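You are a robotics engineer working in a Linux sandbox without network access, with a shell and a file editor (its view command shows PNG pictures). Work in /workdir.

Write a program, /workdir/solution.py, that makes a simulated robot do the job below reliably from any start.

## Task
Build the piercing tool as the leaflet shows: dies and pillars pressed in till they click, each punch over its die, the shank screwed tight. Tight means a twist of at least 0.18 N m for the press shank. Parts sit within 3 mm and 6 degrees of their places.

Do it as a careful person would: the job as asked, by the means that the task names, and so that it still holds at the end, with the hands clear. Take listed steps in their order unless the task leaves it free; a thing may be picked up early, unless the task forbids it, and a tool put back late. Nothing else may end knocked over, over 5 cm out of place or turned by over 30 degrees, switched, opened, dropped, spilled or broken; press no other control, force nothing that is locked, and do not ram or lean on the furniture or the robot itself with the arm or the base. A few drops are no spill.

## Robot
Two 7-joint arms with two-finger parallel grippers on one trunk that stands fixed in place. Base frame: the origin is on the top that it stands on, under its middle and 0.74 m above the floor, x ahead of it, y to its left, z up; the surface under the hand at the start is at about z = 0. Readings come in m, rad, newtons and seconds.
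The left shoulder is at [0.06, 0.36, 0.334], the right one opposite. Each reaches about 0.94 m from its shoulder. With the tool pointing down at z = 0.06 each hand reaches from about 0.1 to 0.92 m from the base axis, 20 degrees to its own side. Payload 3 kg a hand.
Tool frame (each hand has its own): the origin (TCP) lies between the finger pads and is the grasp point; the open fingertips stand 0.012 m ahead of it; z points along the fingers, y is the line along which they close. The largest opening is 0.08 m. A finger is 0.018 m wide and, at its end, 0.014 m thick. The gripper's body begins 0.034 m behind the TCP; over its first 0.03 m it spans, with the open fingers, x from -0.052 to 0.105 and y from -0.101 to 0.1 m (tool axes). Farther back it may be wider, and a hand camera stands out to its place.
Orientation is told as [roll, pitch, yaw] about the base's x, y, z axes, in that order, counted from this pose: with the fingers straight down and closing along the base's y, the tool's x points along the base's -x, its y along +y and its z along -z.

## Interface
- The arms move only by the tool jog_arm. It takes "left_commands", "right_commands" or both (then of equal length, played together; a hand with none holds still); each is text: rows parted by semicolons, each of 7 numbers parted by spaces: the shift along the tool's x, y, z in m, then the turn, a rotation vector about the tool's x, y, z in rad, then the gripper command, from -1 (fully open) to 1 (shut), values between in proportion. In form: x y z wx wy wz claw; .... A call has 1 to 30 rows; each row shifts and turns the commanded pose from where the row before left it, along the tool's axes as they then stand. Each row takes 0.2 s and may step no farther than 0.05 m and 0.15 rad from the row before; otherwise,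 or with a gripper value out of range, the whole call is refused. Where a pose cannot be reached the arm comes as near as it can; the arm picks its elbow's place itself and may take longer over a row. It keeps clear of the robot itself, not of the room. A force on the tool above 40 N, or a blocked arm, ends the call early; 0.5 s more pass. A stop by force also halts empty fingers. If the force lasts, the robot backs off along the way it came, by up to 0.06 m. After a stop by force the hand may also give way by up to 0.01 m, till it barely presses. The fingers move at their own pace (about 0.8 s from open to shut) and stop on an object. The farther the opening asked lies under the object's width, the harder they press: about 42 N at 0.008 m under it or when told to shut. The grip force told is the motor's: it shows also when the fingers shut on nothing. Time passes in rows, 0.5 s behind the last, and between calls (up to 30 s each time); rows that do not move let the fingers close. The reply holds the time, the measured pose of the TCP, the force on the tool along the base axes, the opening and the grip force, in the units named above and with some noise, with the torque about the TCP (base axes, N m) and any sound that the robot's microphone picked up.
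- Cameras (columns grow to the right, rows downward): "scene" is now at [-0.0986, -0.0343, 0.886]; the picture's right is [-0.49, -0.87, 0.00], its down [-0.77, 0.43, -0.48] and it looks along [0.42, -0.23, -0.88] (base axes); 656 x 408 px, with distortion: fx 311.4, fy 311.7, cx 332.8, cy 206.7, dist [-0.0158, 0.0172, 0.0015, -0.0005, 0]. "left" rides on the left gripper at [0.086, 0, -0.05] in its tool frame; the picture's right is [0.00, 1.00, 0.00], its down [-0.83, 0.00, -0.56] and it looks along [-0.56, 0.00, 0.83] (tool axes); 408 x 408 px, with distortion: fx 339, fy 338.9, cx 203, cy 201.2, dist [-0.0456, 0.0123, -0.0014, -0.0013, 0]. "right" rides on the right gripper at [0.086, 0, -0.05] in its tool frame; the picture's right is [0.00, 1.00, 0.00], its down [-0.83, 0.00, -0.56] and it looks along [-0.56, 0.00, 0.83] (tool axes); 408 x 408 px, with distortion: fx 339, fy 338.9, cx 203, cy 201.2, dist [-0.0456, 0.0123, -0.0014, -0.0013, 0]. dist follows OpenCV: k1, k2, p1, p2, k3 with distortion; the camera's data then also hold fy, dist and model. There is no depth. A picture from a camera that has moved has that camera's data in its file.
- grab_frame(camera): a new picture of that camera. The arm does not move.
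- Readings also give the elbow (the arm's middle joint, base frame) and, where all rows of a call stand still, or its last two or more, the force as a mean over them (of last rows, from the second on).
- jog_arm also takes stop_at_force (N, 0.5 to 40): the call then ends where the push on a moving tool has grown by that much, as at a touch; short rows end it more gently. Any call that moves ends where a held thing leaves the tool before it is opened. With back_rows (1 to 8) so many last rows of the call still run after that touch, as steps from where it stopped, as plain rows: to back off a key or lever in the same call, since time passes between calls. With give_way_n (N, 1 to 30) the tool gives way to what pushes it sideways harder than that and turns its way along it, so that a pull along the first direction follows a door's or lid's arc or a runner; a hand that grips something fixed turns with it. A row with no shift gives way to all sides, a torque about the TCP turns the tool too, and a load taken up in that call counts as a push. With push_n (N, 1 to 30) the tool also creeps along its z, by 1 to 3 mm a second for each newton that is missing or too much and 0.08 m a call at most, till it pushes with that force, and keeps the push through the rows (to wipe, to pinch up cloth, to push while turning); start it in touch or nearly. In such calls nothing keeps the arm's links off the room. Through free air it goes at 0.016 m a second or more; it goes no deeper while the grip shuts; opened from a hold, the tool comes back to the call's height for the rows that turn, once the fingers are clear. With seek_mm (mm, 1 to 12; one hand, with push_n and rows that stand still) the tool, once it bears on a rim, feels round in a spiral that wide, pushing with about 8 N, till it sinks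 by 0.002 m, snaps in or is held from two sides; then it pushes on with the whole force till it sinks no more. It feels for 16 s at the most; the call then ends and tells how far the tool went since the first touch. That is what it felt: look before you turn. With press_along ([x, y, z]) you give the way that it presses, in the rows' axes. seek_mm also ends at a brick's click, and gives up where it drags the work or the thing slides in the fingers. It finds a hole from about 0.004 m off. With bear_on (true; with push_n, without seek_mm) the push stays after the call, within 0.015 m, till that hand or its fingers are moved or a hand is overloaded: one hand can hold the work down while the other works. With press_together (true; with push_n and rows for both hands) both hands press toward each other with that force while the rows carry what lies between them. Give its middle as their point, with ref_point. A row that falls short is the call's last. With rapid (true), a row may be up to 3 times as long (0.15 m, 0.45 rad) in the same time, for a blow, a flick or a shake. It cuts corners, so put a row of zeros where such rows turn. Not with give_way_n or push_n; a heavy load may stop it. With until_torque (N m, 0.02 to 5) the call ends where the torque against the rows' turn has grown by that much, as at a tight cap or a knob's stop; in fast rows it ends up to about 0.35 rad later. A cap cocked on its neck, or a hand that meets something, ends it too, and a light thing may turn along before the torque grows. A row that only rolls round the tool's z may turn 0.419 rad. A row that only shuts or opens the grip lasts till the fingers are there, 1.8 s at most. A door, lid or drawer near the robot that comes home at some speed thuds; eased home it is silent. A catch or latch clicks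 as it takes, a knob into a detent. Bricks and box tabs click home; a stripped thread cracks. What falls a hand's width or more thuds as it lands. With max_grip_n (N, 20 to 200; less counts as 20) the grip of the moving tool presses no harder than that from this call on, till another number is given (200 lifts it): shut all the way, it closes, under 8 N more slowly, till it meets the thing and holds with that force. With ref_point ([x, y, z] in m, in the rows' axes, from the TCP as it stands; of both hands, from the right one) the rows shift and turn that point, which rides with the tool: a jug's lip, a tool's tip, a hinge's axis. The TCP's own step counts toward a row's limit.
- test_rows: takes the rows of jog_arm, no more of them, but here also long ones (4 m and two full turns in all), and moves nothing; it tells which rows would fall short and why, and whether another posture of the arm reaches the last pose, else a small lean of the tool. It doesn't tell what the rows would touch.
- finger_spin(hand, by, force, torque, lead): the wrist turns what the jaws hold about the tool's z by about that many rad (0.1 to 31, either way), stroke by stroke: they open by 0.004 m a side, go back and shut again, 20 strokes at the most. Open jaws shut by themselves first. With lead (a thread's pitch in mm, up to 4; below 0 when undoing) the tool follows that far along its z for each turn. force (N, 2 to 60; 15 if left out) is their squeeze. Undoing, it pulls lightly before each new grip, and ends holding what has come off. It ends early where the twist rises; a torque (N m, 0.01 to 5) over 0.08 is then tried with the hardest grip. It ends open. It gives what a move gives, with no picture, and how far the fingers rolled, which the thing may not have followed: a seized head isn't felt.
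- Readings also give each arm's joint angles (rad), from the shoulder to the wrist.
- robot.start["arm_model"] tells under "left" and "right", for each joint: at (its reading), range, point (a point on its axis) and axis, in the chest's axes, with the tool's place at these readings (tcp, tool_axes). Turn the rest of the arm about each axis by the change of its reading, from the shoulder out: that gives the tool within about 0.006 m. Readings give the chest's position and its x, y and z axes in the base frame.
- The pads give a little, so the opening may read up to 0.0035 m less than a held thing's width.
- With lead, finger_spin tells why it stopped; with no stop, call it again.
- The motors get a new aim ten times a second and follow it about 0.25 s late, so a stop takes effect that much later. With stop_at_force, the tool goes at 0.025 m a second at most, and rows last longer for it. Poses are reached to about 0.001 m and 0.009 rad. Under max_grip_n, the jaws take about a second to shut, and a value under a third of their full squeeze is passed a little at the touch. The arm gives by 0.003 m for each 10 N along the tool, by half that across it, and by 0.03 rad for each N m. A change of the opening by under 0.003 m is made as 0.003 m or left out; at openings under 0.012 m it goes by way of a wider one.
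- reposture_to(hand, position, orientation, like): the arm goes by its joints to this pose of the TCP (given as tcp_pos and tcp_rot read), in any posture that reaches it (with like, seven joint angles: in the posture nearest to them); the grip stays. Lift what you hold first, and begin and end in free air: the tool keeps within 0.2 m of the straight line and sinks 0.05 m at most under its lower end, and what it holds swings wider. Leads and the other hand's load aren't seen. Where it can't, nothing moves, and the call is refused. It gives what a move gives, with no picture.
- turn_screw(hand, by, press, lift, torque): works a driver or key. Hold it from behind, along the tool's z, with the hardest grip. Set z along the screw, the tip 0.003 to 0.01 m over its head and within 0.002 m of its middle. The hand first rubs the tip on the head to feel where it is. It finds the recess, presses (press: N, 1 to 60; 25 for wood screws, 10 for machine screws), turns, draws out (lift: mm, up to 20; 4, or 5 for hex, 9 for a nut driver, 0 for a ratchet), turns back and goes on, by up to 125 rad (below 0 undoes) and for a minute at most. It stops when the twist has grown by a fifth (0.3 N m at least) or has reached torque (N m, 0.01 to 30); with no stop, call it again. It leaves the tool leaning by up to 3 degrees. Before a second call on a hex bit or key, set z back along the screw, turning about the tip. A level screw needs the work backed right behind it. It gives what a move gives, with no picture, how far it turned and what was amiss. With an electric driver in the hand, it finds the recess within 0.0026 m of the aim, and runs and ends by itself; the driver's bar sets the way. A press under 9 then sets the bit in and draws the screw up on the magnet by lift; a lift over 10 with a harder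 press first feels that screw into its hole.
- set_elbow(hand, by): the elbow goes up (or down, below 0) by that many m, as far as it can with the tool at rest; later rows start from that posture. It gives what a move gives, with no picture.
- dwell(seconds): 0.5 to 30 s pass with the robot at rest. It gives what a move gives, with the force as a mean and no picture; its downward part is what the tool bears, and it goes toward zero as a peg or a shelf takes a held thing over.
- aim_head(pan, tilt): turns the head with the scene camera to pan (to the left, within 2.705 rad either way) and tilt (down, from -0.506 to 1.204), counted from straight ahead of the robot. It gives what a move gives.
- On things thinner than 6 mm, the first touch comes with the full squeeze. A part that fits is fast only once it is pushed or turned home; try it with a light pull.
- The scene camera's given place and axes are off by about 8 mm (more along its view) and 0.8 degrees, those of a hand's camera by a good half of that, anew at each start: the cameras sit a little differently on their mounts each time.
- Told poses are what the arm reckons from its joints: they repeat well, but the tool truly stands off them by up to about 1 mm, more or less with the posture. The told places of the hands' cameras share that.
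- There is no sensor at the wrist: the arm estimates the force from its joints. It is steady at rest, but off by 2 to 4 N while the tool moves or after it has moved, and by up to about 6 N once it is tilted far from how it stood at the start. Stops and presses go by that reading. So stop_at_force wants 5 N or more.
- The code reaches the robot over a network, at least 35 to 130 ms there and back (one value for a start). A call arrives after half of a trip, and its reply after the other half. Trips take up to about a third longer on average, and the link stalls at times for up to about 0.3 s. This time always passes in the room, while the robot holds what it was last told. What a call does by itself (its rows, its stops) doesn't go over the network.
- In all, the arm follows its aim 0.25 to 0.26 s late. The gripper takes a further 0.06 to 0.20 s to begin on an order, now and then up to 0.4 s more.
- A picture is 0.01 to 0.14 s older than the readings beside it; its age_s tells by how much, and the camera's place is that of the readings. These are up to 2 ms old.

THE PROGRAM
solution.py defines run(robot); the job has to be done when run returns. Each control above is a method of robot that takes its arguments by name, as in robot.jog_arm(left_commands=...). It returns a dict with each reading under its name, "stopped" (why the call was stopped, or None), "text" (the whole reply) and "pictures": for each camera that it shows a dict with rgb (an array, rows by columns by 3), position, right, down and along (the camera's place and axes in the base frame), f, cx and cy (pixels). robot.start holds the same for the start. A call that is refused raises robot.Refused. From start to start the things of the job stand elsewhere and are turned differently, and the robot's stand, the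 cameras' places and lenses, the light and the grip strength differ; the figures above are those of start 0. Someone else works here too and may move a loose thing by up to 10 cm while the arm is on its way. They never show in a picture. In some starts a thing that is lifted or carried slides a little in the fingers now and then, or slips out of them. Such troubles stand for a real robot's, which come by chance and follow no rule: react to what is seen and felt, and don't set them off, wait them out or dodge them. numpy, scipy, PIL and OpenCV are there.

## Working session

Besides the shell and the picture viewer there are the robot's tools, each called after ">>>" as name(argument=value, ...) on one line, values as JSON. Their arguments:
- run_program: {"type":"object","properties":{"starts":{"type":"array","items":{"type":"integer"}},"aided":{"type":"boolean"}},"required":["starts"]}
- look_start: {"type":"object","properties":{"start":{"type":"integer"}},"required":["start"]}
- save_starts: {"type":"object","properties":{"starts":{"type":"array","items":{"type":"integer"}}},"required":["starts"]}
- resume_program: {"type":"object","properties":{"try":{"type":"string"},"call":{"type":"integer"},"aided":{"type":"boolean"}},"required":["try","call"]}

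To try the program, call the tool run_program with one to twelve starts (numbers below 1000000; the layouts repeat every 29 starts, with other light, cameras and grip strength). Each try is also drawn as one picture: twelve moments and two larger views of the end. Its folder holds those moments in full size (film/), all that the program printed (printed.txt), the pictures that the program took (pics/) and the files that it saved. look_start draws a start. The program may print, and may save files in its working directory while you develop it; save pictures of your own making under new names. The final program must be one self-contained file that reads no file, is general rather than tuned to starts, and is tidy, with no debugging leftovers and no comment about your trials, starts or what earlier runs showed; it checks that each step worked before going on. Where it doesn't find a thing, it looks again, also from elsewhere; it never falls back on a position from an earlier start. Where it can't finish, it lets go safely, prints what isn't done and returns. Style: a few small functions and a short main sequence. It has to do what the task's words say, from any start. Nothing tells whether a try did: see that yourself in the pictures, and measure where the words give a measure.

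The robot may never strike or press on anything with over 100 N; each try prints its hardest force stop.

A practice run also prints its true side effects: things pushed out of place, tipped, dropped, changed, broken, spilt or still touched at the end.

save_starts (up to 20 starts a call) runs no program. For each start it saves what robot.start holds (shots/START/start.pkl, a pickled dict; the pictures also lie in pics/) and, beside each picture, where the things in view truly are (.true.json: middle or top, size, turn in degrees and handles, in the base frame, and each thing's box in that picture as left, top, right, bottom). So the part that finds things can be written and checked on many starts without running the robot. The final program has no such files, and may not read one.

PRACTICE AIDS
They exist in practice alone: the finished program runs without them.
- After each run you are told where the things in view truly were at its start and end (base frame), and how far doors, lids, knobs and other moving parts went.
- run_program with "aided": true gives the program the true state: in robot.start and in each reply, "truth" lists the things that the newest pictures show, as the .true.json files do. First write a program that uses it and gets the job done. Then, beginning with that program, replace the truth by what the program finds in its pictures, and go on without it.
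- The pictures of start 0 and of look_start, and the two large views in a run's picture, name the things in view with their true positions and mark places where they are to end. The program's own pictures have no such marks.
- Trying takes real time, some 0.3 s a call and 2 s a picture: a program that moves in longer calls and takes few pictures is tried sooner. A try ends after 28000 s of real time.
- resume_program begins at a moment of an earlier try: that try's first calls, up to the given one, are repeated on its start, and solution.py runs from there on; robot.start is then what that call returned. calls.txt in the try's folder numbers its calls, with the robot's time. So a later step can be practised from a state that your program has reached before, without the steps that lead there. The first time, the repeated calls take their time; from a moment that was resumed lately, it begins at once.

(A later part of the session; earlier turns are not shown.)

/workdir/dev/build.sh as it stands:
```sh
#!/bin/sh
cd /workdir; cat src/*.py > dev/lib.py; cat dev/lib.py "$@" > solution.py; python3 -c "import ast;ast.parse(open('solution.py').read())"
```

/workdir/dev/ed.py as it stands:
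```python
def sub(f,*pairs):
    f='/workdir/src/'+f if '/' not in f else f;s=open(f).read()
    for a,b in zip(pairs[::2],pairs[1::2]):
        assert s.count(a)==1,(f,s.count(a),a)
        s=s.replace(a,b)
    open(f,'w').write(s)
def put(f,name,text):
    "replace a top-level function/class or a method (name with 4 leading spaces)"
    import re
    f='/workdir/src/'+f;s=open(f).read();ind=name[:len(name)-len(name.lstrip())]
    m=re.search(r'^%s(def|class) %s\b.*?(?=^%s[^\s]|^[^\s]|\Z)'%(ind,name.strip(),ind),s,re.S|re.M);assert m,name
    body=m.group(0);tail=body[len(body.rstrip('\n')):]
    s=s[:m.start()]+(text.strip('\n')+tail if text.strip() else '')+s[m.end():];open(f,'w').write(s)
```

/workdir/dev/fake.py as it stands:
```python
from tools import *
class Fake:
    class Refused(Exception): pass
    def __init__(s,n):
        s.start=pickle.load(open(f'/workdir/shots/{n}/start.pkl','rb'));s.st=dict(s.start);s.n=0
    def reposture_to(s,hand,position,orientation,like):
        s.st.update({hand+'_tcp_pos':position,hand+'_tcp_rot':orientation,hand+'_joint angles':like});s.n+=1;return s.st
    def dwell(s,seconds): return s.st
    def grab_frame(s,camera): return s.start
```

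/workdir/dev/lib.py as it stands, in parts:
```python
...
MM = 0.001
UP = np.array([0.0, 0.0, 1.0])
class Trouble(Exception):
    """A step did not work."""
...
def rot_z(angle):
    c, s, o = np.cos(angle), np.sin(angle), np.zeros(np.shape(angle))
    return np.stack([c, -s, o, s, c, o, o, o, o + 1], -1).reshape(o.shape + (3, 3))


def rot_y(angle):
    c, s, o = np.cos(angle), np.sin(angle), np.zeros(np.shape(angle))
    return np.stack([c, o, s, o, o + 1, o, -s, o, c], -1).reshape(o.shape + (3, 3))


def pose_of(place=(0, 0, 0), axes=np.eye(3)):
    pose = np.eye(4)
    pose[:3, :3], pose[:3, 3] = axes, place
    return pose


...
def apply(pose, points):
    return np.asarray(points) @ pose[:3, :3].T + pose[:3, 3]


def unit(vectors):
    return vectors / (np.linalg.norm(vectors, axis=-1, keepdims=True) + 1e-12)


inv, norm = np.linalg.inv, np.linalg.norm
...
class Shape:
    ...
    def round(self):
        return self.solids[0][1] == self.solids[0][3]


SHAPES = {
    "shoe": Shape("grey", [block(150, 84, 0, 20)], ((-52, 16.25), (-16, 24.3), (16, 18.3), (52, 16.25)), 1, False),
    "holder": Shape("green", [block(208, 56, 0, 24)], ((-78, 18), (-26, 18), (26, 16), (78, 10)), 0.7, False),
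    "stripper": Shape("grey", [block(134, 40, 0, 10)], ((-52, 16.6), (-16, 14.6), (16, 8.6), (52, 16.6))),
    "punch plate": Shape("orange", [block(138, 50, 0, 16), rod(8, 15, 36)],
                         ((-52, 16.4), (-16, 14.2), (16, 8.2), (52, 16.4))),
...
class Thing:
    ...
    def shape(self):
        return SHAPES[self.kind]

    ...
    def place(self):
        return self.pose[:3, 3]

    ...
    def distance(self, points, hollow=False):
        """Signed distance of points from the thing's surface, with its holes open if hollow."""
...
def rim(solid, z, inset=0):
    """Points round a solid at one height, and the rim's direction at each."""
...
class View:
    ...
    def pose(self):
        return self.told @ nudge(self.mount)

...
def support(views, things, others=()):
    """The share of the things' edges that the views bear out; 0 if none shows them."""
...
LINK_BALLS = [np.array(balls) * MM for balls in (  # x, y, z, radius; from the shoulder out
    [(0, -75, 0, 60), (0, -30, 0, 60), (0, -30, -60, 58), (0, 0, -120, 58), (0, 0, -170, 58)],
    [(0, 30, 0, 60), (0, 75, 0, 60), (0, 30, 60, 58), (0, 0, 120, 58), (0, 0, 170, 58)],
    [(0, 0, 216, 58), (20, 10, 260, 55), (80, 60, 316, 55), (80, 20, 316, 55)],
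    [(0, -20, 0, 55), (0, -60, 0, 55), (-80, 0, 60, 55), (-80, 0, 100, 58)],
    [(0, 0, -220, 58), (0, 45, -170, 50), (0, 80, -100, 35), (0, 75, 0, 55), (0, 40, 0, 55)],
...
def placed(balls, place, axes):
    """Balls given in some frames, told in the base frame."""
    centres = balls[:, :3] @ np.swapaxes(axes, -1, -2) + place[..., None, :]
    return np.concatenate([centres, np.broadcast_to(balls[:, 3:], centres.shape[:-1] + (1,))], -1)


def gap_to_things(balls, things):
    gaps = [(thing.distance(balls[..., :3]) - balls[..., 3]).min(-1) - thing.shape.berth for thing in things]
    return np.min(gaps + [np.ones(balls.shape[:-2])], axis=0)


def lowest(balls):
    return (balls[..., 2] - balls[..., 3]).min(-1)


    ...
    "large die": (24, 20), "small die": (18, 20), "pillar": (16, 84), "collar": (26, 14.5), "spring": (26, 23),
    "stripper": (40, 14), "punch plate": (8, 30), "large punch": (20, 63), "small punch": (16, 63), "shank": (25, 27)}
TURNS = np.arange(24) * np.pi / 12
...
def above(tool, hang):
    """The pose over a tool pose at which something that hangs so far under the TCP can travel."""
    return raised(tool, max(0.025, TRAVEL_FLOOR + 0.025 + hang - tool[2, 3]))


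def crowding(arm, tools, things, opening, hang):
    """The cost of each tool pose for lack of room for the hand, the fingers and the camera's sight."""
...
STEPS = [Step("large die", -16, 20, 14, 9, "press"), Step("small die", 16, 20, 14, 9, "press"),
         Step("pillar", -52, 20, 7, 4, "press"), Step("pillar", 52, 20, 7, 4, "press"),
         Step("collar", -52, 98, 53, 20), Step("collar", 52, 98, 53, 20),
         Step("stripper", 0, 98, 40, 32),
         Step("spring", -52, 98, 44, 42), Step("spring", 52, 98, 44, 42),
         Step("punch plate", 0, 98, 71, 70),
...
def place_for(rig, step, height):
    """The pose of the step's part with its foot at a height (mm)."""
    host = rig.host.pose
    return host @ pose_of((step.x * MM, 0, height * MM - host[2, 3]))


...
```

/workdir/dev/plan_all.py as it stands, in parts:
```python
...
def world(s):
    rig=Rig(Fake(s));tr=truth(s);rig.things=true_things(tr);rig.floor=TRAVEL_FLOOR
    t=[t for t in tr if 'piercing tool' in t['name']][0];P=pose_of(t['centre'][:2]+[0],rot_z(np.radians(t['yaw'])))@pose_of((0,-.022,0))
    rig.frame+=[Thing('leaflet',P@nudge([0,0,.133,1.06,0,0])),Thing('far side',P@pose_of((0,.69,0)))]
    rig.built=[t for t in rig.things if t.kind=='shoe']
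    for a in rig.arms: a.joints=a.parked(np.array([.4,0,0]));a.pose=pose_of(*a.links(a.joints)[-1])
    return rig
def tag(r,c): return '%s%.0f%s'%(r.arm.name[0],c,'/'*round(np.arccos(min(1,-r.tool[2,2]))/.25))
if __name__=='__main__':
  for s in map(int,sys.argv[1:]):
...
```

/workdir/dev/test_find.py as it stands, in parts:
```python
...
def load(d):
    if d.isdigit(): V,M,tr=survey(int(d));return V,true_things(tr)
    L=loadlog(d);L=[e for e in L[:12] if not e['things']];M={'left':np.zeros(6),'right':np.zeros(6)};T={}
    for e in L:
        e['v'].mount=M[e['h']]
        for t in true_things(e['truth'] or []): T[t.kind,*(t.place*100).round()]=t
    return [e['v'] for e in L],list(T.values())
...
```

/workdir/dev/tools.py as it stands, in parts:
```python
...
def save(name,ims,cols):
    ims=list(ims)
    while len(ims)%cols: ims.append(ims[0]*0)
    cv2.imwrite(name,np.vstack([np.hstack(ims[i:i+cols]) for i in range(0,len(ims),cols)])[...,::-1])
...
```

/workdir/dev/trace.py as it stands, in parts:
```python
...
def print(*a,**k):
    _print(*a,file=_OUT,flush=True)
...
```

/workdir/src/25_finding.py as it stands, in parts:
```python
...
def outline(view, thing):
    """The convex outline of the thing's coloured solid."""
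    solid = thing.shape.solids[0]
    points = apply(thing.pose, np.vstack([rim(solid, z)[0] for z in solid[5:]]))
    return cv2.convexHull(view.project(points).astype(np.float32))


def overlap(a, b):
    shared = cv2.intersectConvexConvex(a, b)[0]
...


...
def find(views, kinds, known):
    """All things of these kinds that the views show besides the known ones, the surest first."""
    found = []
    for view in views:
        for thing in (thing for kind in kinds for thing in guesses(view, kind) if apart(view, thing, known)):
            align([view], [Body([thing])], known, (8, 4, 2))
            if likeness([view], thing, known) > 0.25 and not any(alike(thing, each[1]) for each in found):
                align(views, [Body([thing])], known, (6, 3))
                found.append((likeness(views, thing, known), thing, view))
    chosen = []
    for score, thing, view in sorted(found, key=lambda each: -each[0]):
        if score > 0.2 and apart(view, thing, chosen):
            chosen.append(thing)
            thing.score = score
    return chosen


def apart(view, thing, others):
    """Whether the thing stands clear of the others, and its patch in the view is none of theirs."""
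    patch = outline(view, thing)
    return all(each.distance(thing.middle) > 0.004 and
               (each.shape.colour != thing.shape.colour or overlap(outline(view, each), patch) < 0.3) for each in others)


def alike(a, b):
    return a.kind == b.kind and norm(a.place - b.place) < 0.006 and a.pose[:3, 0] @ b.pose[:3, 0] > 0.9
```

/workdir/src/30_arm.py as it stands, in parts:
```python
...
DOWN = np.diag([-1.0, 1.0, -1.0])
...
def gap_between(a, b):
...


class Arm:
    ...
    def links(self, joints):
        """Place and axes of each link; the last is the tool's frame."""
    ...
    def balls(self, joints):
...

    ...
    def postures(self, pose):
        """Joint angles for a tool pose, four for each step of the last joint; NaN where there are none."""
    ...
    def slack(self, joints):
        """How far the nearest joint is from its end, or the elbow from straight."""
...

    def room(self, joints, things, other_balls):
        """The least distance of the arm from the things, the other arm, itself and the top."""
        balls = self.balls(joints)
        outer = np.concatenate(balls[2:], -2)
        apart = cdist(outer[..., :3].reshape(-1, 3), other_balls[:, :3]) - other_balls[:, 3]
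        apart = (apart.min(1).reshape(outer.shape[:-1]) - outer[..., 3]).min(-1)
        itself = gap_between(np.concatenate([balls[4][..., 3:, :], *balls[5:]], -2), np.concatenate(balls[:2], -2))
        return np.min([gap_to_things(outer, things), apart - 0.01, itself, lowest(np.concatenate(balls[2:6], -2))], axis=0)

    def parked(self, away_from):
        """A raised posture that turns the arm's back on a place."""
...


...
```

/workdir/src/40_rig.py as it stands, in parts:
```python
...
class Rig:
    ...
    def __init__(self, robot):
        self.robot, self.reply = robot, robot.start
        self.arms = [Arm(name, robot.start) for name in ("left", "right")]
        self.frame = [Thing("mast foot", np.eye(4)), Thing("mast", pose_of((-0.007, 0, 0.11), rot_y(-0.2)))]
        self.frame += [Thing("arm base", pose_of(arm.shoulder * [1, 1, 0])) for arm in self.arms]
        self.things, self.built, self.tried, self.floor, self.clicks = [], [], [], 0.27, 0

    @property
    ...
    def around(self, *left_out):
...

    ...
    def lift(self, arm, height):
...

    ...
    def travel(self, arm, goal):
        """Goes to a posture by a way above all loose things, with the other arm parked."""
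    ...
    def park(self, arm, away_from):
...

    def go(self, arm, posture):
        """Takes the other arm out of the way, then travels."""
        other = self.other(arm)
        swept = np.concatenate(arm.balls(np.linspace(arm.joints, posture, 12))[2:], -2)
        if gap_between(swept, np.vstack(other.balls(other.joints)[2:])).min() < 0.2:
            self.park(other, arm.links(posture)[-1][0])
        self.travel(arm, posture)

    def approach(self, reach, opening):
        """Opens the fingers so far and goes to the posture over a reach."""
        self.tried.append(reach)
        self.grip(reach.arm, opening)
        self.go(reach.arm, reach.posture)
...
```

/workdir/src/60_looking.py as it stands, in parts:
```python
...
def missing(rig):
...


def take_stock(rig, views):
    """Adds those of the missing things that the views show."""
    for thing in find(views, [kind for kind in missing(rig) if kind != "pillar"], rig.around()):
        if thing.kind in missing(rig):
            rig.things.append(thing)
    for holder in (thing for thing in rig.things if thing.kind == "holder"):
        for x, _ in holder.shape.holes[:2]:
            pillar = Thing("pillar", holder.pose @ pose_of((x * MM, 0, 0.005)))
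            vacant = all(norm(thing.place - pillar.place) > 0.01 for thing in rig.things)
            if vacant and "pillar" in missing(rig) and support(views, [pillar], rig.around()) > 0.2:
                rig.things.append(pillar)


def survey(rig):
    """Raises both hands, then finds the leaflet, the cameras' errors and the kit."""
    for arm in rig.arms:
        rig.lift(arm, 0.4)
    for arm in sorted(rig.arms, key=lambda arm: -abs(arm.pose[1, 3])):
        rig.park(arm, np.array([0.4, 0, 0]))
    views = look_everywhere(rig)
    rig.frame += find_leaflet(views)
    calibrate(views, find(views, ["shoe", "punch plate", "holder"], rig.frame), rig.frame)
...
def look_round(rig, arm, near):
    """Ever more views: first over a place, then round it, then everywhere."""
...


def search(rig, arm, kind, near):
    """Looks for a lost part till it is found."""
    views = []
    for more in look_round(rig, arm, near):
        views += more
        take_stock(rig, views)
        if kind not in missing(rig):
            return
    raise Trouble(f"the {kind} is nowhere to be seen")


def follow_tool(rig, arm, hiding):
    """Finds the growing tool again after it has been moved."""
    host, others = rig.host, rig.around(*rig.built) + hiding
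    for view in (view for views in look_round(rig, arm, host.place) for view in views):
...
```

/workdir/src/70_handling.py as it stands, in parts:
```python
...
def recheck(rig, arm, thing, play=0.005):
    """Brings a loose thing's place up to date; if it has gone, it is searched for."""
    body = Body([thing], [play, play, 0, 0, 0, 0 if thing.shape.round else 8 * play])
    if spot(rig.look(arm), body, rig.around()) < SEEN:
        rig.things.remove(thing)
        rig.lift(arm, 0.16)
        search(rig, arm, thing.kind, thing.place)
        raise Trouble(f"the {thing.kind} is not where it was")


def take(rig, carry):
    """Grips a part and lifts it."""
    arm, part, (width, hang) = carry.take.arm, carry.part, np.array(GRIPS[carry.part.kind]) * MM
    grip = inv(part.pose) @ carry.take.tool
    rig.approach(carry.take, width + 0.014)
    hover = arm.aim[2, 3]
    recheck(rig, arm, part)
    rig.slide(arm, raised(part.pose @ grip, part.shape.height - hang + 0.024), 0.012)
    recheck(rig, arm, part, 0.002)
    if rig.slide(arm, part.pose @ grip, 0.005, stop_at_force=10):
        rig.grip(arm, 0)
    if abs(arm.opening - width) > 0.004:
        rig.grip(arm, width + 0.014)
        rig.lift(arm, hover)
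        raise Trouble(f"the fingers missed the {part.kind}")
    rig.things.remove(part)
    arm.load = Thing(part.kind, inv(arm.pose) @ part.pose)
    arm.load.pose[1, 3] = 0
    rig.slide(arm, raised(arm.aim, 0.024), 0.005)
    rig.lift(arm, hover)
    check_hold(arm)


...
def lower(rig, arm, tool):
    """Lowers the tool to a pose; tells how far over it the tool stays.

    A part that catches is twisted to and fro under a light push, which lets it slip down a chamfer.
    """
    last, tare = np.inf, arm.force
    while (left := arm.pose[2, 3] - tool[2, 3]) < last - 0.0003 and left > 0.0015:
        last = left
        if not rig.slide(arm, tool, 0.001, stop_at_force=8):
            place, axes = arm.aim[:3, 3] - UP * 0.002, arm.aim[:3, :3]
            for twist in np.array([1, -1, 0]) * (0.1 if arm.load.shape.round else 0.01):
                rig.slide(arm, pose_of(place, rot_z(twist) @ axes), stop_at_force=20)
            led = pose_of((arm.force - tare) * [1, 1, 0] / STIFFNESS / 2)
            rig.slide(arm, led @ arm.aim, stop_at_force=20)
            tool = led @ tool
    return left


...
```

View /workdir/tmp/o.png

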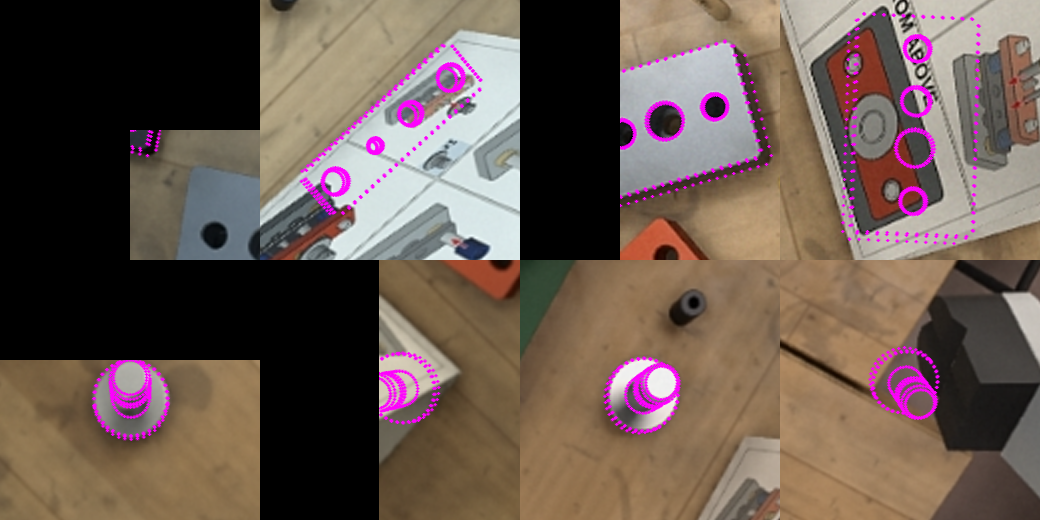

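```bash
cd /workdir/dev; python3 - <<'E'
from ed import *
put('25_finding.py','apart','''
def apart(view, thing, others):
    """Whether the thing stands in plain sight, and its patch in the view is none of the others'."""
    patch, sight = outline(view, thing), np.linspace(thing.middle, view.eye, 100)
    return all(each.distance(sight).min() > 0.003 and
               (each.shape.colour != thing.shape.colour or overlap(outline(view, each), patch) < 0.3) for each in others)
''')
sub('25_finding.py','if score > 0.2 and','if score > 0.28 and')
sub('30_arm.py','apart - 0.01, itself','apart - 0.022, itself')
sub('40_rig.py','''        self.things, self.built, self.tried, self.floor, self.clicks = [], [], [], 0.27, 0
''','''        self.things, self.built, self.floor, self.clicks = [], [], 0.27, 0
        self.tried, self.doubted = [], []  # the reaches made in this step, and things that were not as thought
''')
put('40_rig.py','    go','''
    def go(self, arm, posture):
        """Takes the other arm out of the way, then travels."""
        other, goal = self.other(arm), arm.links(posture)[-1][0]
        gaps = gap_between(np.concatenate(arm.balls(np.linspace(arm.joints, posture, 12))[2:], -2),
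                           np.vstack(other.balls(other.joints)))
        if gaps.min() < 0.2 and abs(other.parked(goal) - other.joints).max() > 0.3:
            if gaps[0] < 0.09:
                self.park(arm, other.shoulder)
            self.park(other, goal)
        self.travel(arm, posture)
''')
put('60_looking.py','take_stock','''
def take_stock(rig, views):
    """Adds those of the missing things that the views show, but for what has twice proved wrong."""
    def add(thing):
        if thing.kind in missing(rig) and sum(alike(thing, each) for each in rig.doubted) < 2:
            rig.things.append(thing)

    for thing in find(views, [kind for kind in missing(rig) if kind != "pillar"], rig.around()):
        add(thing)
    for holder, (x, _) in product([thing for thing in rig.things if thing.kind == "holder"], SHAPES["holder"].holes):
        pillar = Thing("pillar", holder.pose @ pose_of((x * MM, 0, 0.005)))
        if not any(alike(pillar, thing) for thing in rig.things) and support(views, [pillar], rig.around()) > 0.3:
            add(pillar)


def doubt(rig, thing):
    """Forgets a thing that is not as thought; with a pillar, the holder and the other one too."""
    kinds = ("pillar", "holder") if thing.kind == "pillar" else ()
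    rig.things = [each for each in rig.things if each in rig.built or (each is not thing and each.kind not in kinds)]
    rig.doubted.append(thing)
''')
sub('25_finding.py','and a.pose[:3, 0] @ b.pose[:3, 0] > 0.9','and (a.shape.round or a.pose[:3, 0] @ b.pose[:3, 0] > 0.9)')
put('60_looking.py','search','''
def search(rig, arm, kind, near):
    """Looks for a lost part till it is found. In the end all is told anew, in case it was taken for another."""
    views = []
    for more in look_round(rig, arm, near):
        views += more
        take_stock(rig, views)
        if kind not in missing(rig):
            return
    rig.things, rig.doubted = list(rig.built), []
    take_stock(rig, views)
    if kind in missing(rig):
        raise Trouble(f"the {kind} is nowhere to be seen")
''')
sub('70_handling.py','''        rig.things.remove(thing)
        rig.lift(arm, 0.16)
''','''        doubt(rig, thing)
        rig.lift(arm, 0.16)
''','''    grip = inv(part.pose) @ carry.take.tool
''','''    grip, part.pose = carry.grip, carry.take.tool @ inv(carry.grip)
''','''        last = left
''','''        last = left
        if norm((arm.pose - tool)[:2, 3]) > 0.005:
            raise Trouble(f"the {arm.name} arm can't keep the {arm.load.kind} in line")
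''')
E
cd ..; sh dev/build.sh dev/trace.py; cat > tmp/p2.py <<'E'
import sys;sys.path[:0]=['dev','tmp']
from plan_all import *
rig=world(2);part=[t for t in rig.things if t.kind=='spring' and t.place[0]<.2][0];print(part.place,[(t.kind,(t.place*1e3).round()) for t in rig.things if norm(t.place-part.place)<.2])
things=[t for t in rig.things if t is not part]
for arm in rig.arms:
  for slant in(0,.25,.5,.75,1,1.1,-.25,-.5):
    best=[]
    for turn in TURNS:
        tool=part.pose@pose_of(UP*(23+6*abs(slant))*MM,rot_z(turn)@rot_y(slant)@DOWN)
        c=crowding(arm,np.array([tool]),things,.04,.023)[0]
        J=np.array([arm.postures(p) for p in(above(tool,.023),tool)]);sl=arm.slack(J).min(0);ok=(sl>.03)&(abs(J[0]-J[1]).max(1)<1.2)
        if ok.any():
            o=rig.other(arm);r=arm.room(J[:,ok],rig.frame,np.vstack(o.balls(o.parked(tool[:3,3])))).min(0);best.append((round(r.max()*1e3),round(float(c),1),round(float(sl[ok][r.argmax()]),2),round(float(turn),2)))
    print(arm.name,slant,sorted(best)[::-1][:4])
E
python3 tmp/p2.py
```

```text
[0.167 0.309 0.   ] [('shoe', array([268., 281.,   0.])), ('spring', array([167., 309.,   0.])), ('stripper', array([111., 165.,   0.]))]
left 0 []
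left 0.25 []
left 0.5 []
left 0.75 [(-16, 0.3, 0.04, 0.0), (-18, 0.3, 0.03, 1.05), (-19, 0.3, 0.06, 0.26), (-20, 0.3, 0.03, 0.79)]
left 1 [(6, inf, 0.18, 0.26), (6, inf, 0.16, 0.52), (6, inf, 0.11, 0.79), (6, inf, 0.09, 1.05)]
left 1.1 [(17, inf, 0.18, 0.52), (17, inf, 0.17, 0.79), (16, inf, 0.15, 0.26), (15, inf, 0.19, 0.0)]
left -0.25 []
left -0.5 []
right 0 [(-29, 0.0, 0.2, 3.14), (-31, 0.0, 0.39, 4.19), (-33, 0.0, 0.28, 3.4), (-34, 0.0, 0.67, 3.93)]
right 0.25 [(-28, 0.0, 0.13, 6.02), (-36, 0.0, 0.3, 1.31), (-38, 0.0, 0.4, 1.57), (-45, 0.0, 0.06, 0.0)]
right 0.5 [(-23, 0.0, 0.14, 6.02), (-24, 0.0, 0.31, 1.57), (-28, 0.0, 0.33, 1.31), (-34, 0.0, 0.32, 0.0)]
right 0.75 [(-12, 0.3, 0.08, 6.02), (-14, 0.1, 0.11, 1.31), (-14, 0.0, 0.24, 1.57), (-16, 0.3, 0.35, 0.0)]
right 1 [(6, inf, 0.44, 1.05), (6, inf, 0.21, 0.52), (6, inf, 0.17, 0.79), (6, inf, 0.14, 0.26)]
right 1.1 [(17, inf, 0.12, 0.79), (17, inf, 0.04, 0.52), (16, inf, 0.5, 0.26), (15, inf, 0.3, 1.05)]
right -0.25 [(-17, 0.0, 0.13, 3.14), (-18, 0.0, 0.37, 4.19), (-18, 0.0, 0.16, 4.45), (-18, 0.0, 0.13, 3.67)]
right -0.5 [(-1, inf, 0.34, 3.67), (-2, inf, 0.27, 3.93), (-2, inf, 0.1, 3.4), (-3, inf, 0.41, 4.45)]
```

```bash
cd /workdir; cat > dev/top.py <<'E'
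from plan_all import *
def top(rig,title=''):
    im=np.full((520,420,3),255,np.uint8);P=lambda p:np.c_[210+(rig.built[0].place[1]*.6-p[:,1])*600,440-p[:,0]*600].round().astype(np.int32)
    for t in rig.frame[:5]+rig.things:
        for s in t.shape.solids:
            if t.kind=='mast': continue
            cv2.polylines(im,[cv2.convexHull(P(apply(t.pose,np.vstack([rim(s,s[5])[0],rim(s,s[6])[0]]))))],True,(0,0,0) if t.kind!='shoe' else (255,0,0),1)
        cv2.putText(im,t.kind,tuple(P(t.place[None])[0].tolist()),0,.35,(0,0,200))
    return cv2.putText(im,title,(5,20),0,.6,(0,0,0))
if __name__=='__main__': save('/workdir/tmp/o.png',[top(world(int(s)),s) for s in sys.argv[1:]],3)
E
python3 dev/top.py 2 11 28 25 6 47; python3 - <<'E'
import sys;sys.path[:0]=['/workdir/dev','/workdir/tmp']
from plan_all import *
for s in list(range(29)):
    s={4:33,18:47}.get(s,s);r=world(s);p=r.built[0].place;print(s,(p[:2]*1e3).round(),round(min(norm((a.shoulder-p)[:2]) for a in r.arms)*1e3),end=' | ')
E
```

```text
0 [ 388. -192.] 368 | 1 [425. 178.] 408 | 2 [268. 281.] 222 | 3 [262. 314.] 207 | 33 [307. 391.] 249 | 5 [279. 275.] 235 | 6 [ 332. -233.] 300 | 7 [ 356. -190.] 341 | 8 [ 406. -170.] 395 | 9 [ 341. -234.] 308 | 10 [ 332. -233.] 300 | 11 [ 285. -500.] 265 | 12 [ 354. -264.] 309 | 13 [251. 340.] 192 | 14 [352. 358.] 292 | 15 [ 339. -261.] 296 | 16 [130. 171.] 202 | 17 [ 379. -198.] 358 | 47 [418. 199.] 393 | 19 [271. 165.] 287 | 20 [ 298. -310.] 243 | 21 [259. 183.] 266 | 22 [320. 222.] 294 | 23 [403. 186.] 385 | 24 [337. 229.] 306 | 25 [ 244. -389.] 186 | 26 [332. 233.] 300 | 27 [ 344. -270.] 298 | 28 [261. 446.] 219 | 
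```

View /workdir/tmp/o.png

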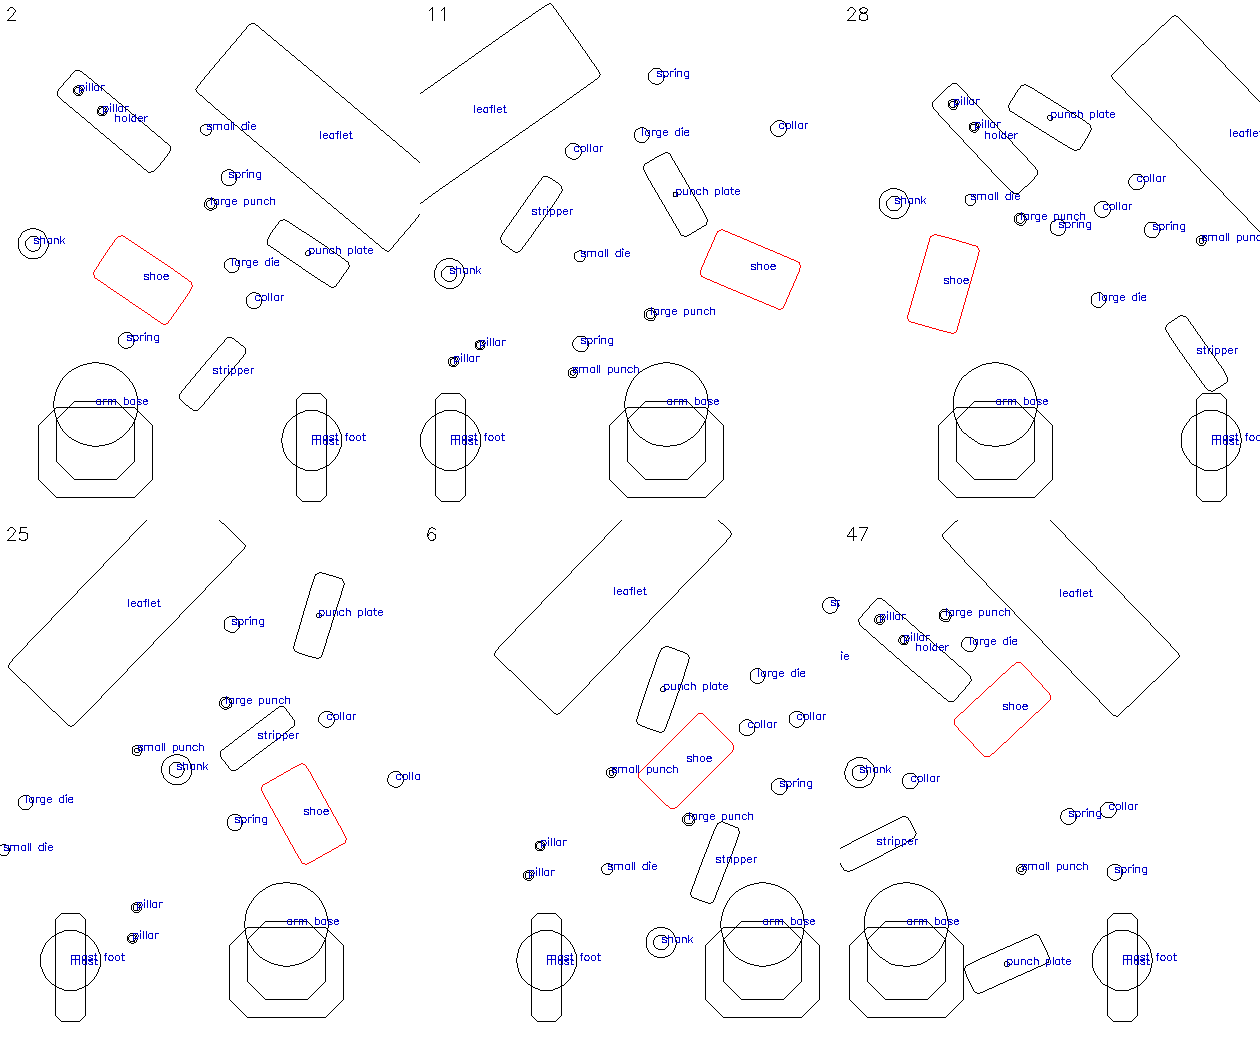

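```bash
cd /workdir; cat > tmp/p3.py <<'E'
import sys;sys.path[:0]=['dev','tmp']
from plan_all import *
for s in (11,28,25,13,33,3,2,20,16):
  rig=world(s);p=rig.built[0].place
  for arm in rig.arms:
    out=[]
    for z in(.116,.126,.135,.145,.155,.17):
        J=np.vstack([arm.postures(pose_of(p+UP*z,rot_z(t)@DOWN)) for t in TURNS[::3]]);sl=np.nan_to_num(arm.slack(J),nan=-1);ok=sl>0
        if not ok.any(): out.append('-');continue
        o=rig.other(arm);r=arm.room(J[ok],rig.frame,np.vstack(o.balls(o.parked(p))));sc=np.minimum(r*4,sl[ok]);i=sc.argmax()
        out.append('%.2f/%.0f(q5 %.1f)'%(sl[ok][i],r[i]*1e3,J[ok][i][4]))
    print(s,arm.name,round(norm((arm.shoulder-p)[:2])*1e3),*out)
print(arm.limits.T)
E
python3 tmp/p3.py
```

```text
11 left 889 - - - - - -
11 right 265 0.12/70(q5 -2.7) 0.10/94(q5 2.8) 0.07/77(q5 -2.8) 0.05/83(q5 2.8) 0.03/41(q5 1.5) 0.04/45(q5 1.4)
28 left 219 0.15/36(q5 2.7) 0.14/34(q5 2.7) 0.11/37(q5 2.8) 0.07/28(q5 2.8) 0.05/49(q5 2.8) -
28 right 831 - - - - - -
25 left 771 0.42/26(q5 -0.7) 0.53/25(q5 -0.6) 0.39/25(q5 -0.6) 0.55/25(q5 0.1) 0.26/26(q5 -0.5) 0.54/28(q5 -0.0)
25 right 186 0.06/13(q5 2.8) 0.07/18(q5 -2.8) 0.09/22(q5 -2.8) 0.09/23(q5 -2.8) 0.05/14(q5 2.8) 0.00/16(q5 -2.9)
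13 left 192 0.06/15(q5 2.8) 0.08/20(q5 2.8) 0.10/23(q5 2.8) 0.09/28(q5 -2.8) 0.05/37(q5 2.8) 0.00/20(q5 2.9)
13 right 726 0.23/46(q5 -1.4) 0.23/45(q5 -1.4) 0.23/45(q5 -1.4) 0.23/46(q5 -1.4) 0.22/44(q5 -1.4) 0.22/42(q5 -1.4)
33 left 249 0.14/58(q5 -2.7) 0.11/70(q5 -2.7) 0.09/66(q5 -2.8) 0.06/45(q5 -2.8) 0.03/66(q5 2.8) -
33 right 791 0.20/45(q5 -1.4) 0.22/44(q5 -1.4) 0.22/45(q5 -1.4) 0.22/45(q5 -1.5) 0.27/46(q5 -1.4) 0.25/48(q5 -1.5)
3 left 207 0.10/24(q5 -2.8) 0.11/26(q5 -2.8) 0.11/29(q5 -2.7) 0.08/36(q5 2.8) 0.05/44(q5 -2.8) 0.00/55(q5 -2.9)
3 right 704 0.45/64(q5 -1.2) 0.46/64(q5 -1.2) 0.46/65(q5 -1.2) 0.44/66(q5 -1.3) 0.44/67(q5 -1.3) 0.44/66(q5 -1.3)
2 left 222 0.16/40(q5 2.7) 0.13/38(q5 -2.7) 0.10/39(q5 2.8) 0.07/44(q5 -2.8) 0.04/51(q5 -2.8) -
2 right 674 0.73/77(q5 -1.0) 0.59/80(q5 -1.1) 0.59/83(q5 -1.1) 0.58/87(q5 -1.1) 0.58/88(q5 -1.1) 0.58/85(q5 -1.2)
20 left 711 0.97/95(q5 -0.1) 0.87/98(q5 -0.6) 0.92/101(q5 -0.5) 0.89/102(q5 -0.6) 0.96/102(q5 -0.0) 0.91/103(q5 -0.6)
20 right 243 0.15/69(q5 2.7) 0.12/53(q5 2.7) 0.09/59(q5 2.8) 0.06/52(q5 2.8) 0.03/37(q5 -2.8) -
16 left 202 0.08/20(q5 -2.8) 0.09/23(q5 -2.8) 0.11/27(q5 2.8) 0.08/34(q5 -2.8) 0.05/19(q5 2.8) 0.00/20(q5 2.9)
16 right 536 0.82/57(q5 -0.8) 0.30/61(q5 -0.6) 0.85/65(q5 -1.1) 0.80/68(q5 -0.7) 0.84/68(q5 -1.0) 0.80/64(q5 -0.6)
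[[-2.8623 -1.7279 -2.8623  0.1047 -2.8623 -0.576  -3.6477]
 [ 2.8623  1.7279  2.8623  3.0369  2.8623  3.1241  2.0769]]
```

```bash
cd /workdir; cat > tmp/p2.py <<'E'
import sys;sys.path[:0]=['dev','tmp']
from plan_all import *
rig=world(2);part=[t for t in rig.things if t.kind=='spring' and t.place[0]<.2][0]
bare=[t for t in rig.things if t is not part];full=[t for t in bare if t.kind in('shoe','holder','punch plate','shank','large punch','small punch')]+[Thing(s.kind,place_for(rig,s,s.seat)) for s in STEPS[:7]]
for name,things in(('bare',bare),('full',full)):
 for arm in rig.arms:
  for slant in(-.25,-.4,-.5,-.6,.75,.85,.95,1.05):
    best=[]
    for turn,off in product(np.arange(48)*np.pi/24,(0,.005,-.005)):
        tool=part.pose@pose_of(UP*(23+6*abs(slant))*MM,rot_z(turn))@pose_of((off,0,0),rot_y(slant)@DOWN)
        places, axes = tool[None, :3, 3] + np.outer([0, 0.015, 0.03], UP), tool[None, :3, :3]
        hand=placed(LINK_BALLS[6],places,axes);c=min(gap_to_things(hand,things).min(),lowest(hand).min());b=gap_to_things(hand,rig.frame).min()
        if c<-.004 or b<-.006: continue
        J=np.array([arm.postures(p) for p in(above(tool,.023),tool)]);sl=arm.slack(J).min(0);ok=(sl>.03)&(abs(J[0]-J[1]).max(1)<1.2)
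        if ok.any():
            o=rig.other(arm);r=arm.room(J[:,ok],rig.frame,np.vstack(o.balls(o.parked(tool[:3,3])))).min(0);best.append((round(min(r.max()-.007,c)*1e3),round(r.max()*1e3),round(c*1e3),round(float(sl[ok][r.argmax()]),2),round(float(turn),2),off))
    if best: print(name,arm.name,slant,sorted(best)[::-1][:3])
E
python3 tmp/p2.py; cat dev/exp_rows.py | head -50
```

```text
bare left 0.85 [(-10, -3, 7, 0.04, 1.44, 0.005), (-10, -3, 3, 0.04, 1.31, 0.005), (-10, -3, 2, 0.09, 6.02, 0.005)]
bare left 0.95 [(-3, 5, -3, 0.09, 1.31, 0.005), (-3, 4, 2, 0.04, 1.44, 0.005), (-6, 1, 4, 0.08, 1.44, 0)]
bare left 1.05 [(0, 7, 0, 0.17, 1.44, 0), (-2, 12, -2, 0.15, 1.44, 0.005), (-3, 5, -3, 0.05, 1.31, -0.005)]
bare right -0.4 [(-10, -3, 9, 0.78, 3.8, -0.005), (-10, -3, 9, 0.7, 3.67, -0.005), (-11, -4, 9, 0.31, 3.53, -0.005)]
bare right -0.5 [(-3, 4, -1, 0.3, 3.67, -0.005), (-3, 4, -1, 0.04, 3.8, -0.005), (-4, 3, -1, 0.31, 3.93, -0.005)]
bare right -0.6 [(-1, 6, 1, 0.3, 3.01, -0.005), (-5, 2, -1, 0.29, 3.01, 0), (-10, -3, 9, 0.19, 2.88, -0.005)]
bare right 0.85 [(-10, -3, 7, 0.12, 1.44, 0.005), (-10, -3, 3, 0.33, 1.31, 0.005), (-10, -3, 2, 0.46, 6.02, 0.005)]
bare right 0.95 [(-3, 5, -3, 0.06, 1.31, 0.005), (-6, 1, -1, 0.33, 1.31, 0), (-9, -2, 1, 0.09, 5.89, 0.005)]
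bare right 1.05 [(-3, 5, -3, 0.07, 1.31, -0.005), (-6, 1, -3, 0.04, 5.89, 0.005), (-11, -4, -4, 0.13, 5.89, 0)]
full left 0.85 [(-12, -5, -2, 0.04, 1.57, 0.005)]
full right -0.4 [(-12, -5, 7, 0.18, 3.01, -0.005)]
full right -0.5 [(-6, 1, 7, 0.65, 3.01, -0.005), (-10, -3, 5, 0.17, 3.01, 0)]
full right -0.6 [(-1, 6, 1, 0.3, 3.01, -0.005), (-5, 2, -1, 0.29, 3.01, 0), (-10, -3, 0, 0.19, 2.88, -0.005)]

import pickle
def run(robot):
    rig=Rig(robot);rig.floor=0.12;out=[];dice=np.random.default_rng(1)
    for arm in rig.arms: rig.lift(arm,0.4)
    for arm in sorted(rig.arms, key=lambda arm: -abs(arm.pose[1, 3])): rig.park(arm, np.array([0.4, 0, 0]))
    rig.frame+=[Thing(k,np.array(p)) for k,p in [('leaflet', [[-0.7071, 0.3457, -0.6168, 0.6044], [-0.7071, -0.3457, 0.6168, 0.0536], [0.0, 0.8724, 0.4889, 0.133], [0.0, 0.0, 0.0, 1.0]]), ('far side', [[-0.7071, 0.7071, 0.0, 1.0923], [-0.7071, -0.7071, 0.0, -0.4343], [0.0, 0.0, 1.0, 0.0], [0.0, 0.0, 0.0, 1.0]])]]
    SHAPES['arm base'].berth=0
    for arm in rig.arms:
      s=np.sign(arm.shoulder[1])
      for name,c,angles in (('other',(.06,-.36*s),(-.6*s,1.7*s)),('own',(.06,.36*s),(-1.7*s,1.2*s))):
        n=0
        for _ in range(400):
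            if n>=30: break
            th=dice.uniform(*sorted(angles));d=np.array([np.cos(th),np.sin(th),0]);slant=dice.choice([0,.25,.5,.75,1.])
            flip=dice.choice([0,np.pi]) if slant<.7 else 0
            A=rot_z(th+dice.uniform(-.7,.7))@rot_y(slant)@rot_z(flip)@DOWN
            P=pose_of(np.r_[c,.19]+.29*d,A)
            cost,q=rig.stance(arm,[P,pose_of(-.1*d-UP*.16)@P])
            if cost>5: continue
            try: rig.go(arm,q)
            except Trouble as t: continue
            n+=1
            for z in (.02,.05):
                R=arm.pose[:3,:3];rows=[UP*(z-arm.pose[2,3])-.08*d]+[-d*.004]*29
                r=robot.test_rows(**{arm.name+'_commands':';'.join('%.5f %.5f %.5f 0 0 0 0'%tuple(v@R) for v in rows)})
                out.append((arm.name,name,arm.joints.copy(),arm.pose.copy(),rig.other(arm).joints.copy(),rows,r['text']))
    pickle.dump(out,open('rows.pkl','wb'));print(len(out))
```

```bash
cd /workdir; cat > tmp/r5.py <<'E'
import sys;sys.path[:0]=['dev','tmp']
from plan_all import *
import re
D=pickle.load(open('runs/016_start23/rows.pkl','rb'));rig=world(23);print(D[0][-1][:600]);res=[]
for name,which,q,P,qo,rows,text in D:
    arm=rig.arms[name=='right'];c=(rig.other(arm) if which=='other' else arm).shoulder*[1,1,0]
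    m=re.search(r'row (\d+)',text)
    if not m: continue
    k=int(m.group(1));p=P[:3,3]+np.sum(rows[:k-1],axis=0) if k>1 else None
    if p is None: continue
    hand=placed(LINK_BALLS[6],p,P[:3,:3]);g=Thing('arm base',pose_of(c)).distance(hand[:,:3])-hand[:,3]
    d=unit((p-c)*[1,1,0]);res.append((which,round(float(np.arcsin(P[2,0])),2),round(p[2]*1e3),round(norm((p-c)[:2])*1e3),round(g.min()*1e3),int(g.argmin()),round(float(P[:3,0]@d),2),round(np.degrees(np.arctan2(d[1]*np.sign(c[1]),d[0])))))
for r in sorted(res):
    if r[0]=='other' and r[2]<30: print(r)
E
python3 tmp/r5.py
```

```text
left hand would fall short: row 3, 4, 5, 6, 7, 8, 9, 10, 11, 12, 13, 14, 15, 16, 17, 18, 19, 20, 21, 22, 23, 24, 25, 26, 27, 28, 29, 30 (row 3: the arm would meet the robot's body; short by 0.005 m and 0.0 rad; no clear posture reaches the last pose from here)
('other', -0.5, 20, 129, 36, 22, 0.7, -35)
('other', -0.5, 20, 130, 37, 20, 0.84, -43)
('other', -0.5, 20, 130, 38, 22, 0.86, -50)
('other', -0.5, 20, 130, 38, 22, 0.87, -40)
('other', -0.5, 20, 134, 41, 20, 0.8, -62)
('other', -0.5, 20, 134, 41, 22, 0.74, -31)
('other', -0.25, 20, 145, 36, 22, 0.9, -31)
('other', -0.25, 20, 146, 37, 20, 0.91, -33)
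('other', -0.25, 20, 146, 37, 20, 0.92, -49)
('other', -0.25, 20, 146, 37, 20, 0.95, -66)
('other', -0.25, 20, 146, 37, 20, 0.97, -55)
('other', -0.25, 20, 146, 37, 22, 0.96, -37)
('other', -0.25, 20, 146, 38, 14, 0.77, -35)
('other', -0.01, 20, 158, 30, 14, 0.86, -87)
('other', 0.0, 20, 158, 33, 21, 1.0, -56)
('other', 0.0, 20, 158, 34, 20, 0.99, -79)
('other', 0.0, 20, 202, 37, 3, -0.92, -40)
('other', 0.0, 20, 202, 37, 3, -0.92, -2)
('other', 0.0, 20, 205, 35, 3, -0.96, -2)
('other', -0.0, 20, 206, 38, 3, -0.94, -38)
('other', 0.25, 20, 174, 33, 3, -0.81, -71)
('other', 0.25, 20, 178, 31, 3, -0.86, 5)
('other', 0.25, 20, 189, 36, 3, -0.92, -45)
('other', 0.25, 20, 190, 36, 3, -0.93, -62)
('other', 0.25, 20, 191, 35, 3, -0.94, -32)
('other', 0.25, 20, 194, 35, 3, -0.97, -29)
('other', 0.25, 20, 194, 36, 3, -0.96, -27)
('other', 0.25, 20, 195, 36, 3, -0.97, -64)
('other', 0.5, 20, 158, 32, 3, -0.73, -75)
('other', 0.5, 20, 158, 34, 3, -0.71, -41)
('other', 0.5, 20, 158, 35, 3, -0.69, -77)
('other', 0.5, 20, 166, 29, 3, -0.88, -80)
('other', 0.5, 20, 166, 30, 3, -0.87, -71)
('other', 0.5, 20, 166, 34, 3, -0.8, -26)
('other', 0.51, 20, 162, 31, 3, -0.81, -14)
('other', 0.75, 20, 134, 27, 3, -0.61, 1)
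('other', 0.75, 20, 137, 31, 3, -0.61, -42)
('other', 0.75, 20, 138, 31, 3, -0.61, -69)
('other', 0.75, 20, 138, 32, 3, -0.58, -46)
('other', 0.75, 20, 142, 31, 3, -0.73, -57)
('other', 0.75, 20, 142, 31, 3, -0.72, -66)
('other', 0.75, 20, 142, 32, 3, -0.72, -61)
('other', 0.75, 20, 142, 32, 3, -0.7, -76)
('other', 0.75, 20, 142, 32, 3, -0.7, -54)
('other', 0.75, 20, 142, 32, 3, -0.69, -56)
('other', 1.0, 20, 114, 29, 3, -0.54, -35)
('other', 1.0, 20, 114, 29, 3, -0.52, -73)
('other', 1.0, 20, 114, 29, 3, -0.5, -7)
('other', 1.0, 20, 114, 30, 3, -0.54, -48)
('other', 1.0, 20, 115, 30, 3, -0.53, -56)
('other', 1.0, 20, 118, 33, 3, -0.52, -45)
('other', 1.0, 20, 118, 33, 3, -0.52, -37)
('other', 1.0, 20, 118, 33, 3, -0.51, -53)
('other', 1.0, 20, 118, 33, 3, -0.5, -80)
('other', 1.0, 20, 118, 33, 3, -0.49, -36)
('other', 1.0, 20, 118, 33, 3, -0.48, -44)
('other', 1.0, 20, 118, 34, 3, -0.52, -43)
('other', 1.0, 20, 118, 34, 3, -0.49, -69)
('other', 1.0, 20, 126, 41, 3, -0.43, -8)
('other', 1.0, 20, 126, 41, 3, -0.41, -37)
```

```bash
cd /workdir; cat > tmp/p2.py <<'E'
import sys;sys.path[:0]=['dev','tmp']
from plan_all import *
rig=world(2);part=[t for t in rig.things if t.kind=='spring' and t.place[0]<.2][0];part.pose=pose_of(part.place)
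bare=[t for t in rig.things if t is not part];full=[t for t in bare if t.kind in('shoe','holder','punch plate','shank','large punch','small punch')]+[Thing(s.kind,place_for(rig,s,s.seat)) for s in STEPS[:7]]
for name,things in(('bare',bare),('full',full)):
  for slant,off in product((-.5,-.55,-.6,-.65,.9,1,1.1),(.004,.008)):
   for arm in rig.arms:
    best=[]
    for turn in np.arange(96)*np.pi/48:
        tool=part.pose@pose_of(UP*(23+6*abs(slant))*MM,rot_z(turn))@pose_of((off*np.sign(slant),0,0),rot_y(slant)@DOWN)
        places, axes = tool[None, :3, 3] + np.outer([0, 0.015, 0.03], UP), tool[None, :3, :3]
        hand=placed(LINK_BALLS[6],places,axes);c=min(gap_to_things(hand,things).min(),lowest(hand).min());b=gap_to_things(hand,rig.frame).min()
        if c<.001 or b<.004: continue
        J=np.array([arm.postures(p) for p in(above(tool,.023),tool)]);sl=arm.slack(J).min(0);ok=(sl>.03)&(abs(J[0]-J[1]).max(1)<1.2)
        if ok.any():
            o=rig.other(arm);r=arm.room(J[:,ok],rig.frame,np.vstack(o.balls(o.parked(tool[:3,3])))).min(0)
            if r.max()>.004: best.append('%.0f:%.0f/%.0f'%(np.degrees(turn),r.max()*1e3,c*1e3))
    if best: print(name,arm.name,slant,off,*best)
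E
python3 tmp/p2.py
```

```text
bare right -0.55 0.008 112:6/7 116:6/2
bare right -0.6 0.004 112:5/2
bare right -0.6 0.008 112:8/5
bare right -0.65 0.004 112:7/1
bare right -0.65 0.008 109:6/4 112:11/3
bare left 1 0.004 26:6/2
bare left 1 0.008 30:4/4
full right -0.55 0.008 112:6/6 116:6/2
full right -0.6 0.004 112:5/2
full right -0.6 0.008 112:8/2
full right -0.65 0.004 112:7/1
```

```bash
cd /workdir/dev; python3 - <<'E'
from ed import *
sub('50_planning.py','"shank": (25, 27)}','"shank": (25, 21)}')
E
cd ..; sh dev/build.sh dev/trace.py; cp dev/lib.py tmp/lib_copy.py; (timeout 560 python3 dev/plan_all.py 11 28 25 > tmp/pa1.txt 2>&1 &); timeout 560 python3 dev/plan_all.py 13 3 33 6 47 12; sleep 30; cat tmp/pa1.txt
```

```text
13 l4//pr2 l5//pr2 r3//pr3/ l5//pr2 r2/ r4/ r10/ r2/ r3/ r2/ r3/ r3/ l5/>r2 78s
 3 r2/pr1 l4//pr0 r4//pr4/ l3/pr0 r4/ r3/ r8/ r4/ r8// r2 r2 r1 l6 74s
33 l3/pr1 r2/pr3/ l2pr0 l4//pl4 r1 r8// r6/ r1 r4// r2/ r1 r3// l4 26s
 6 l2/pl0 l2pl0 l1pl0 r3//pl0 l1 r3/ drag:l9//>drag:l1>l1 l1 r2 l1 l1 l1 l4 27s
47 l3/pl1 l2pl1 l1pr0 l1pl0 r1 r1 drag:r8//>r3 r1 r4/ r6 l1 r1 l4/>r1 23s
12 r3/pl0 l2pl0 l1pl0 l4//pl0 l1 r3/ r9///>l1 l2 r2 l2/ l6// l1 l12////>l1 24s
11 r3/pr3 r4//pr3 l3//pr3 r4//pr3 r3/ r3/ r5 r3/ r6//// r3/ l6//// r7//// r4 50s
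28 r4//pl5/ l4//pl5// l3/pl3 l5//pl6// r3/ l5// l8// r3/ l6/// l4 r4// l5// l5 65s
25 l3/pl1 l4//pl4/ l2pl0 l10//pl6/ l3// r8/// r13///>r9 l2 l7/ r5/// l2 l4/ l3 71s
```

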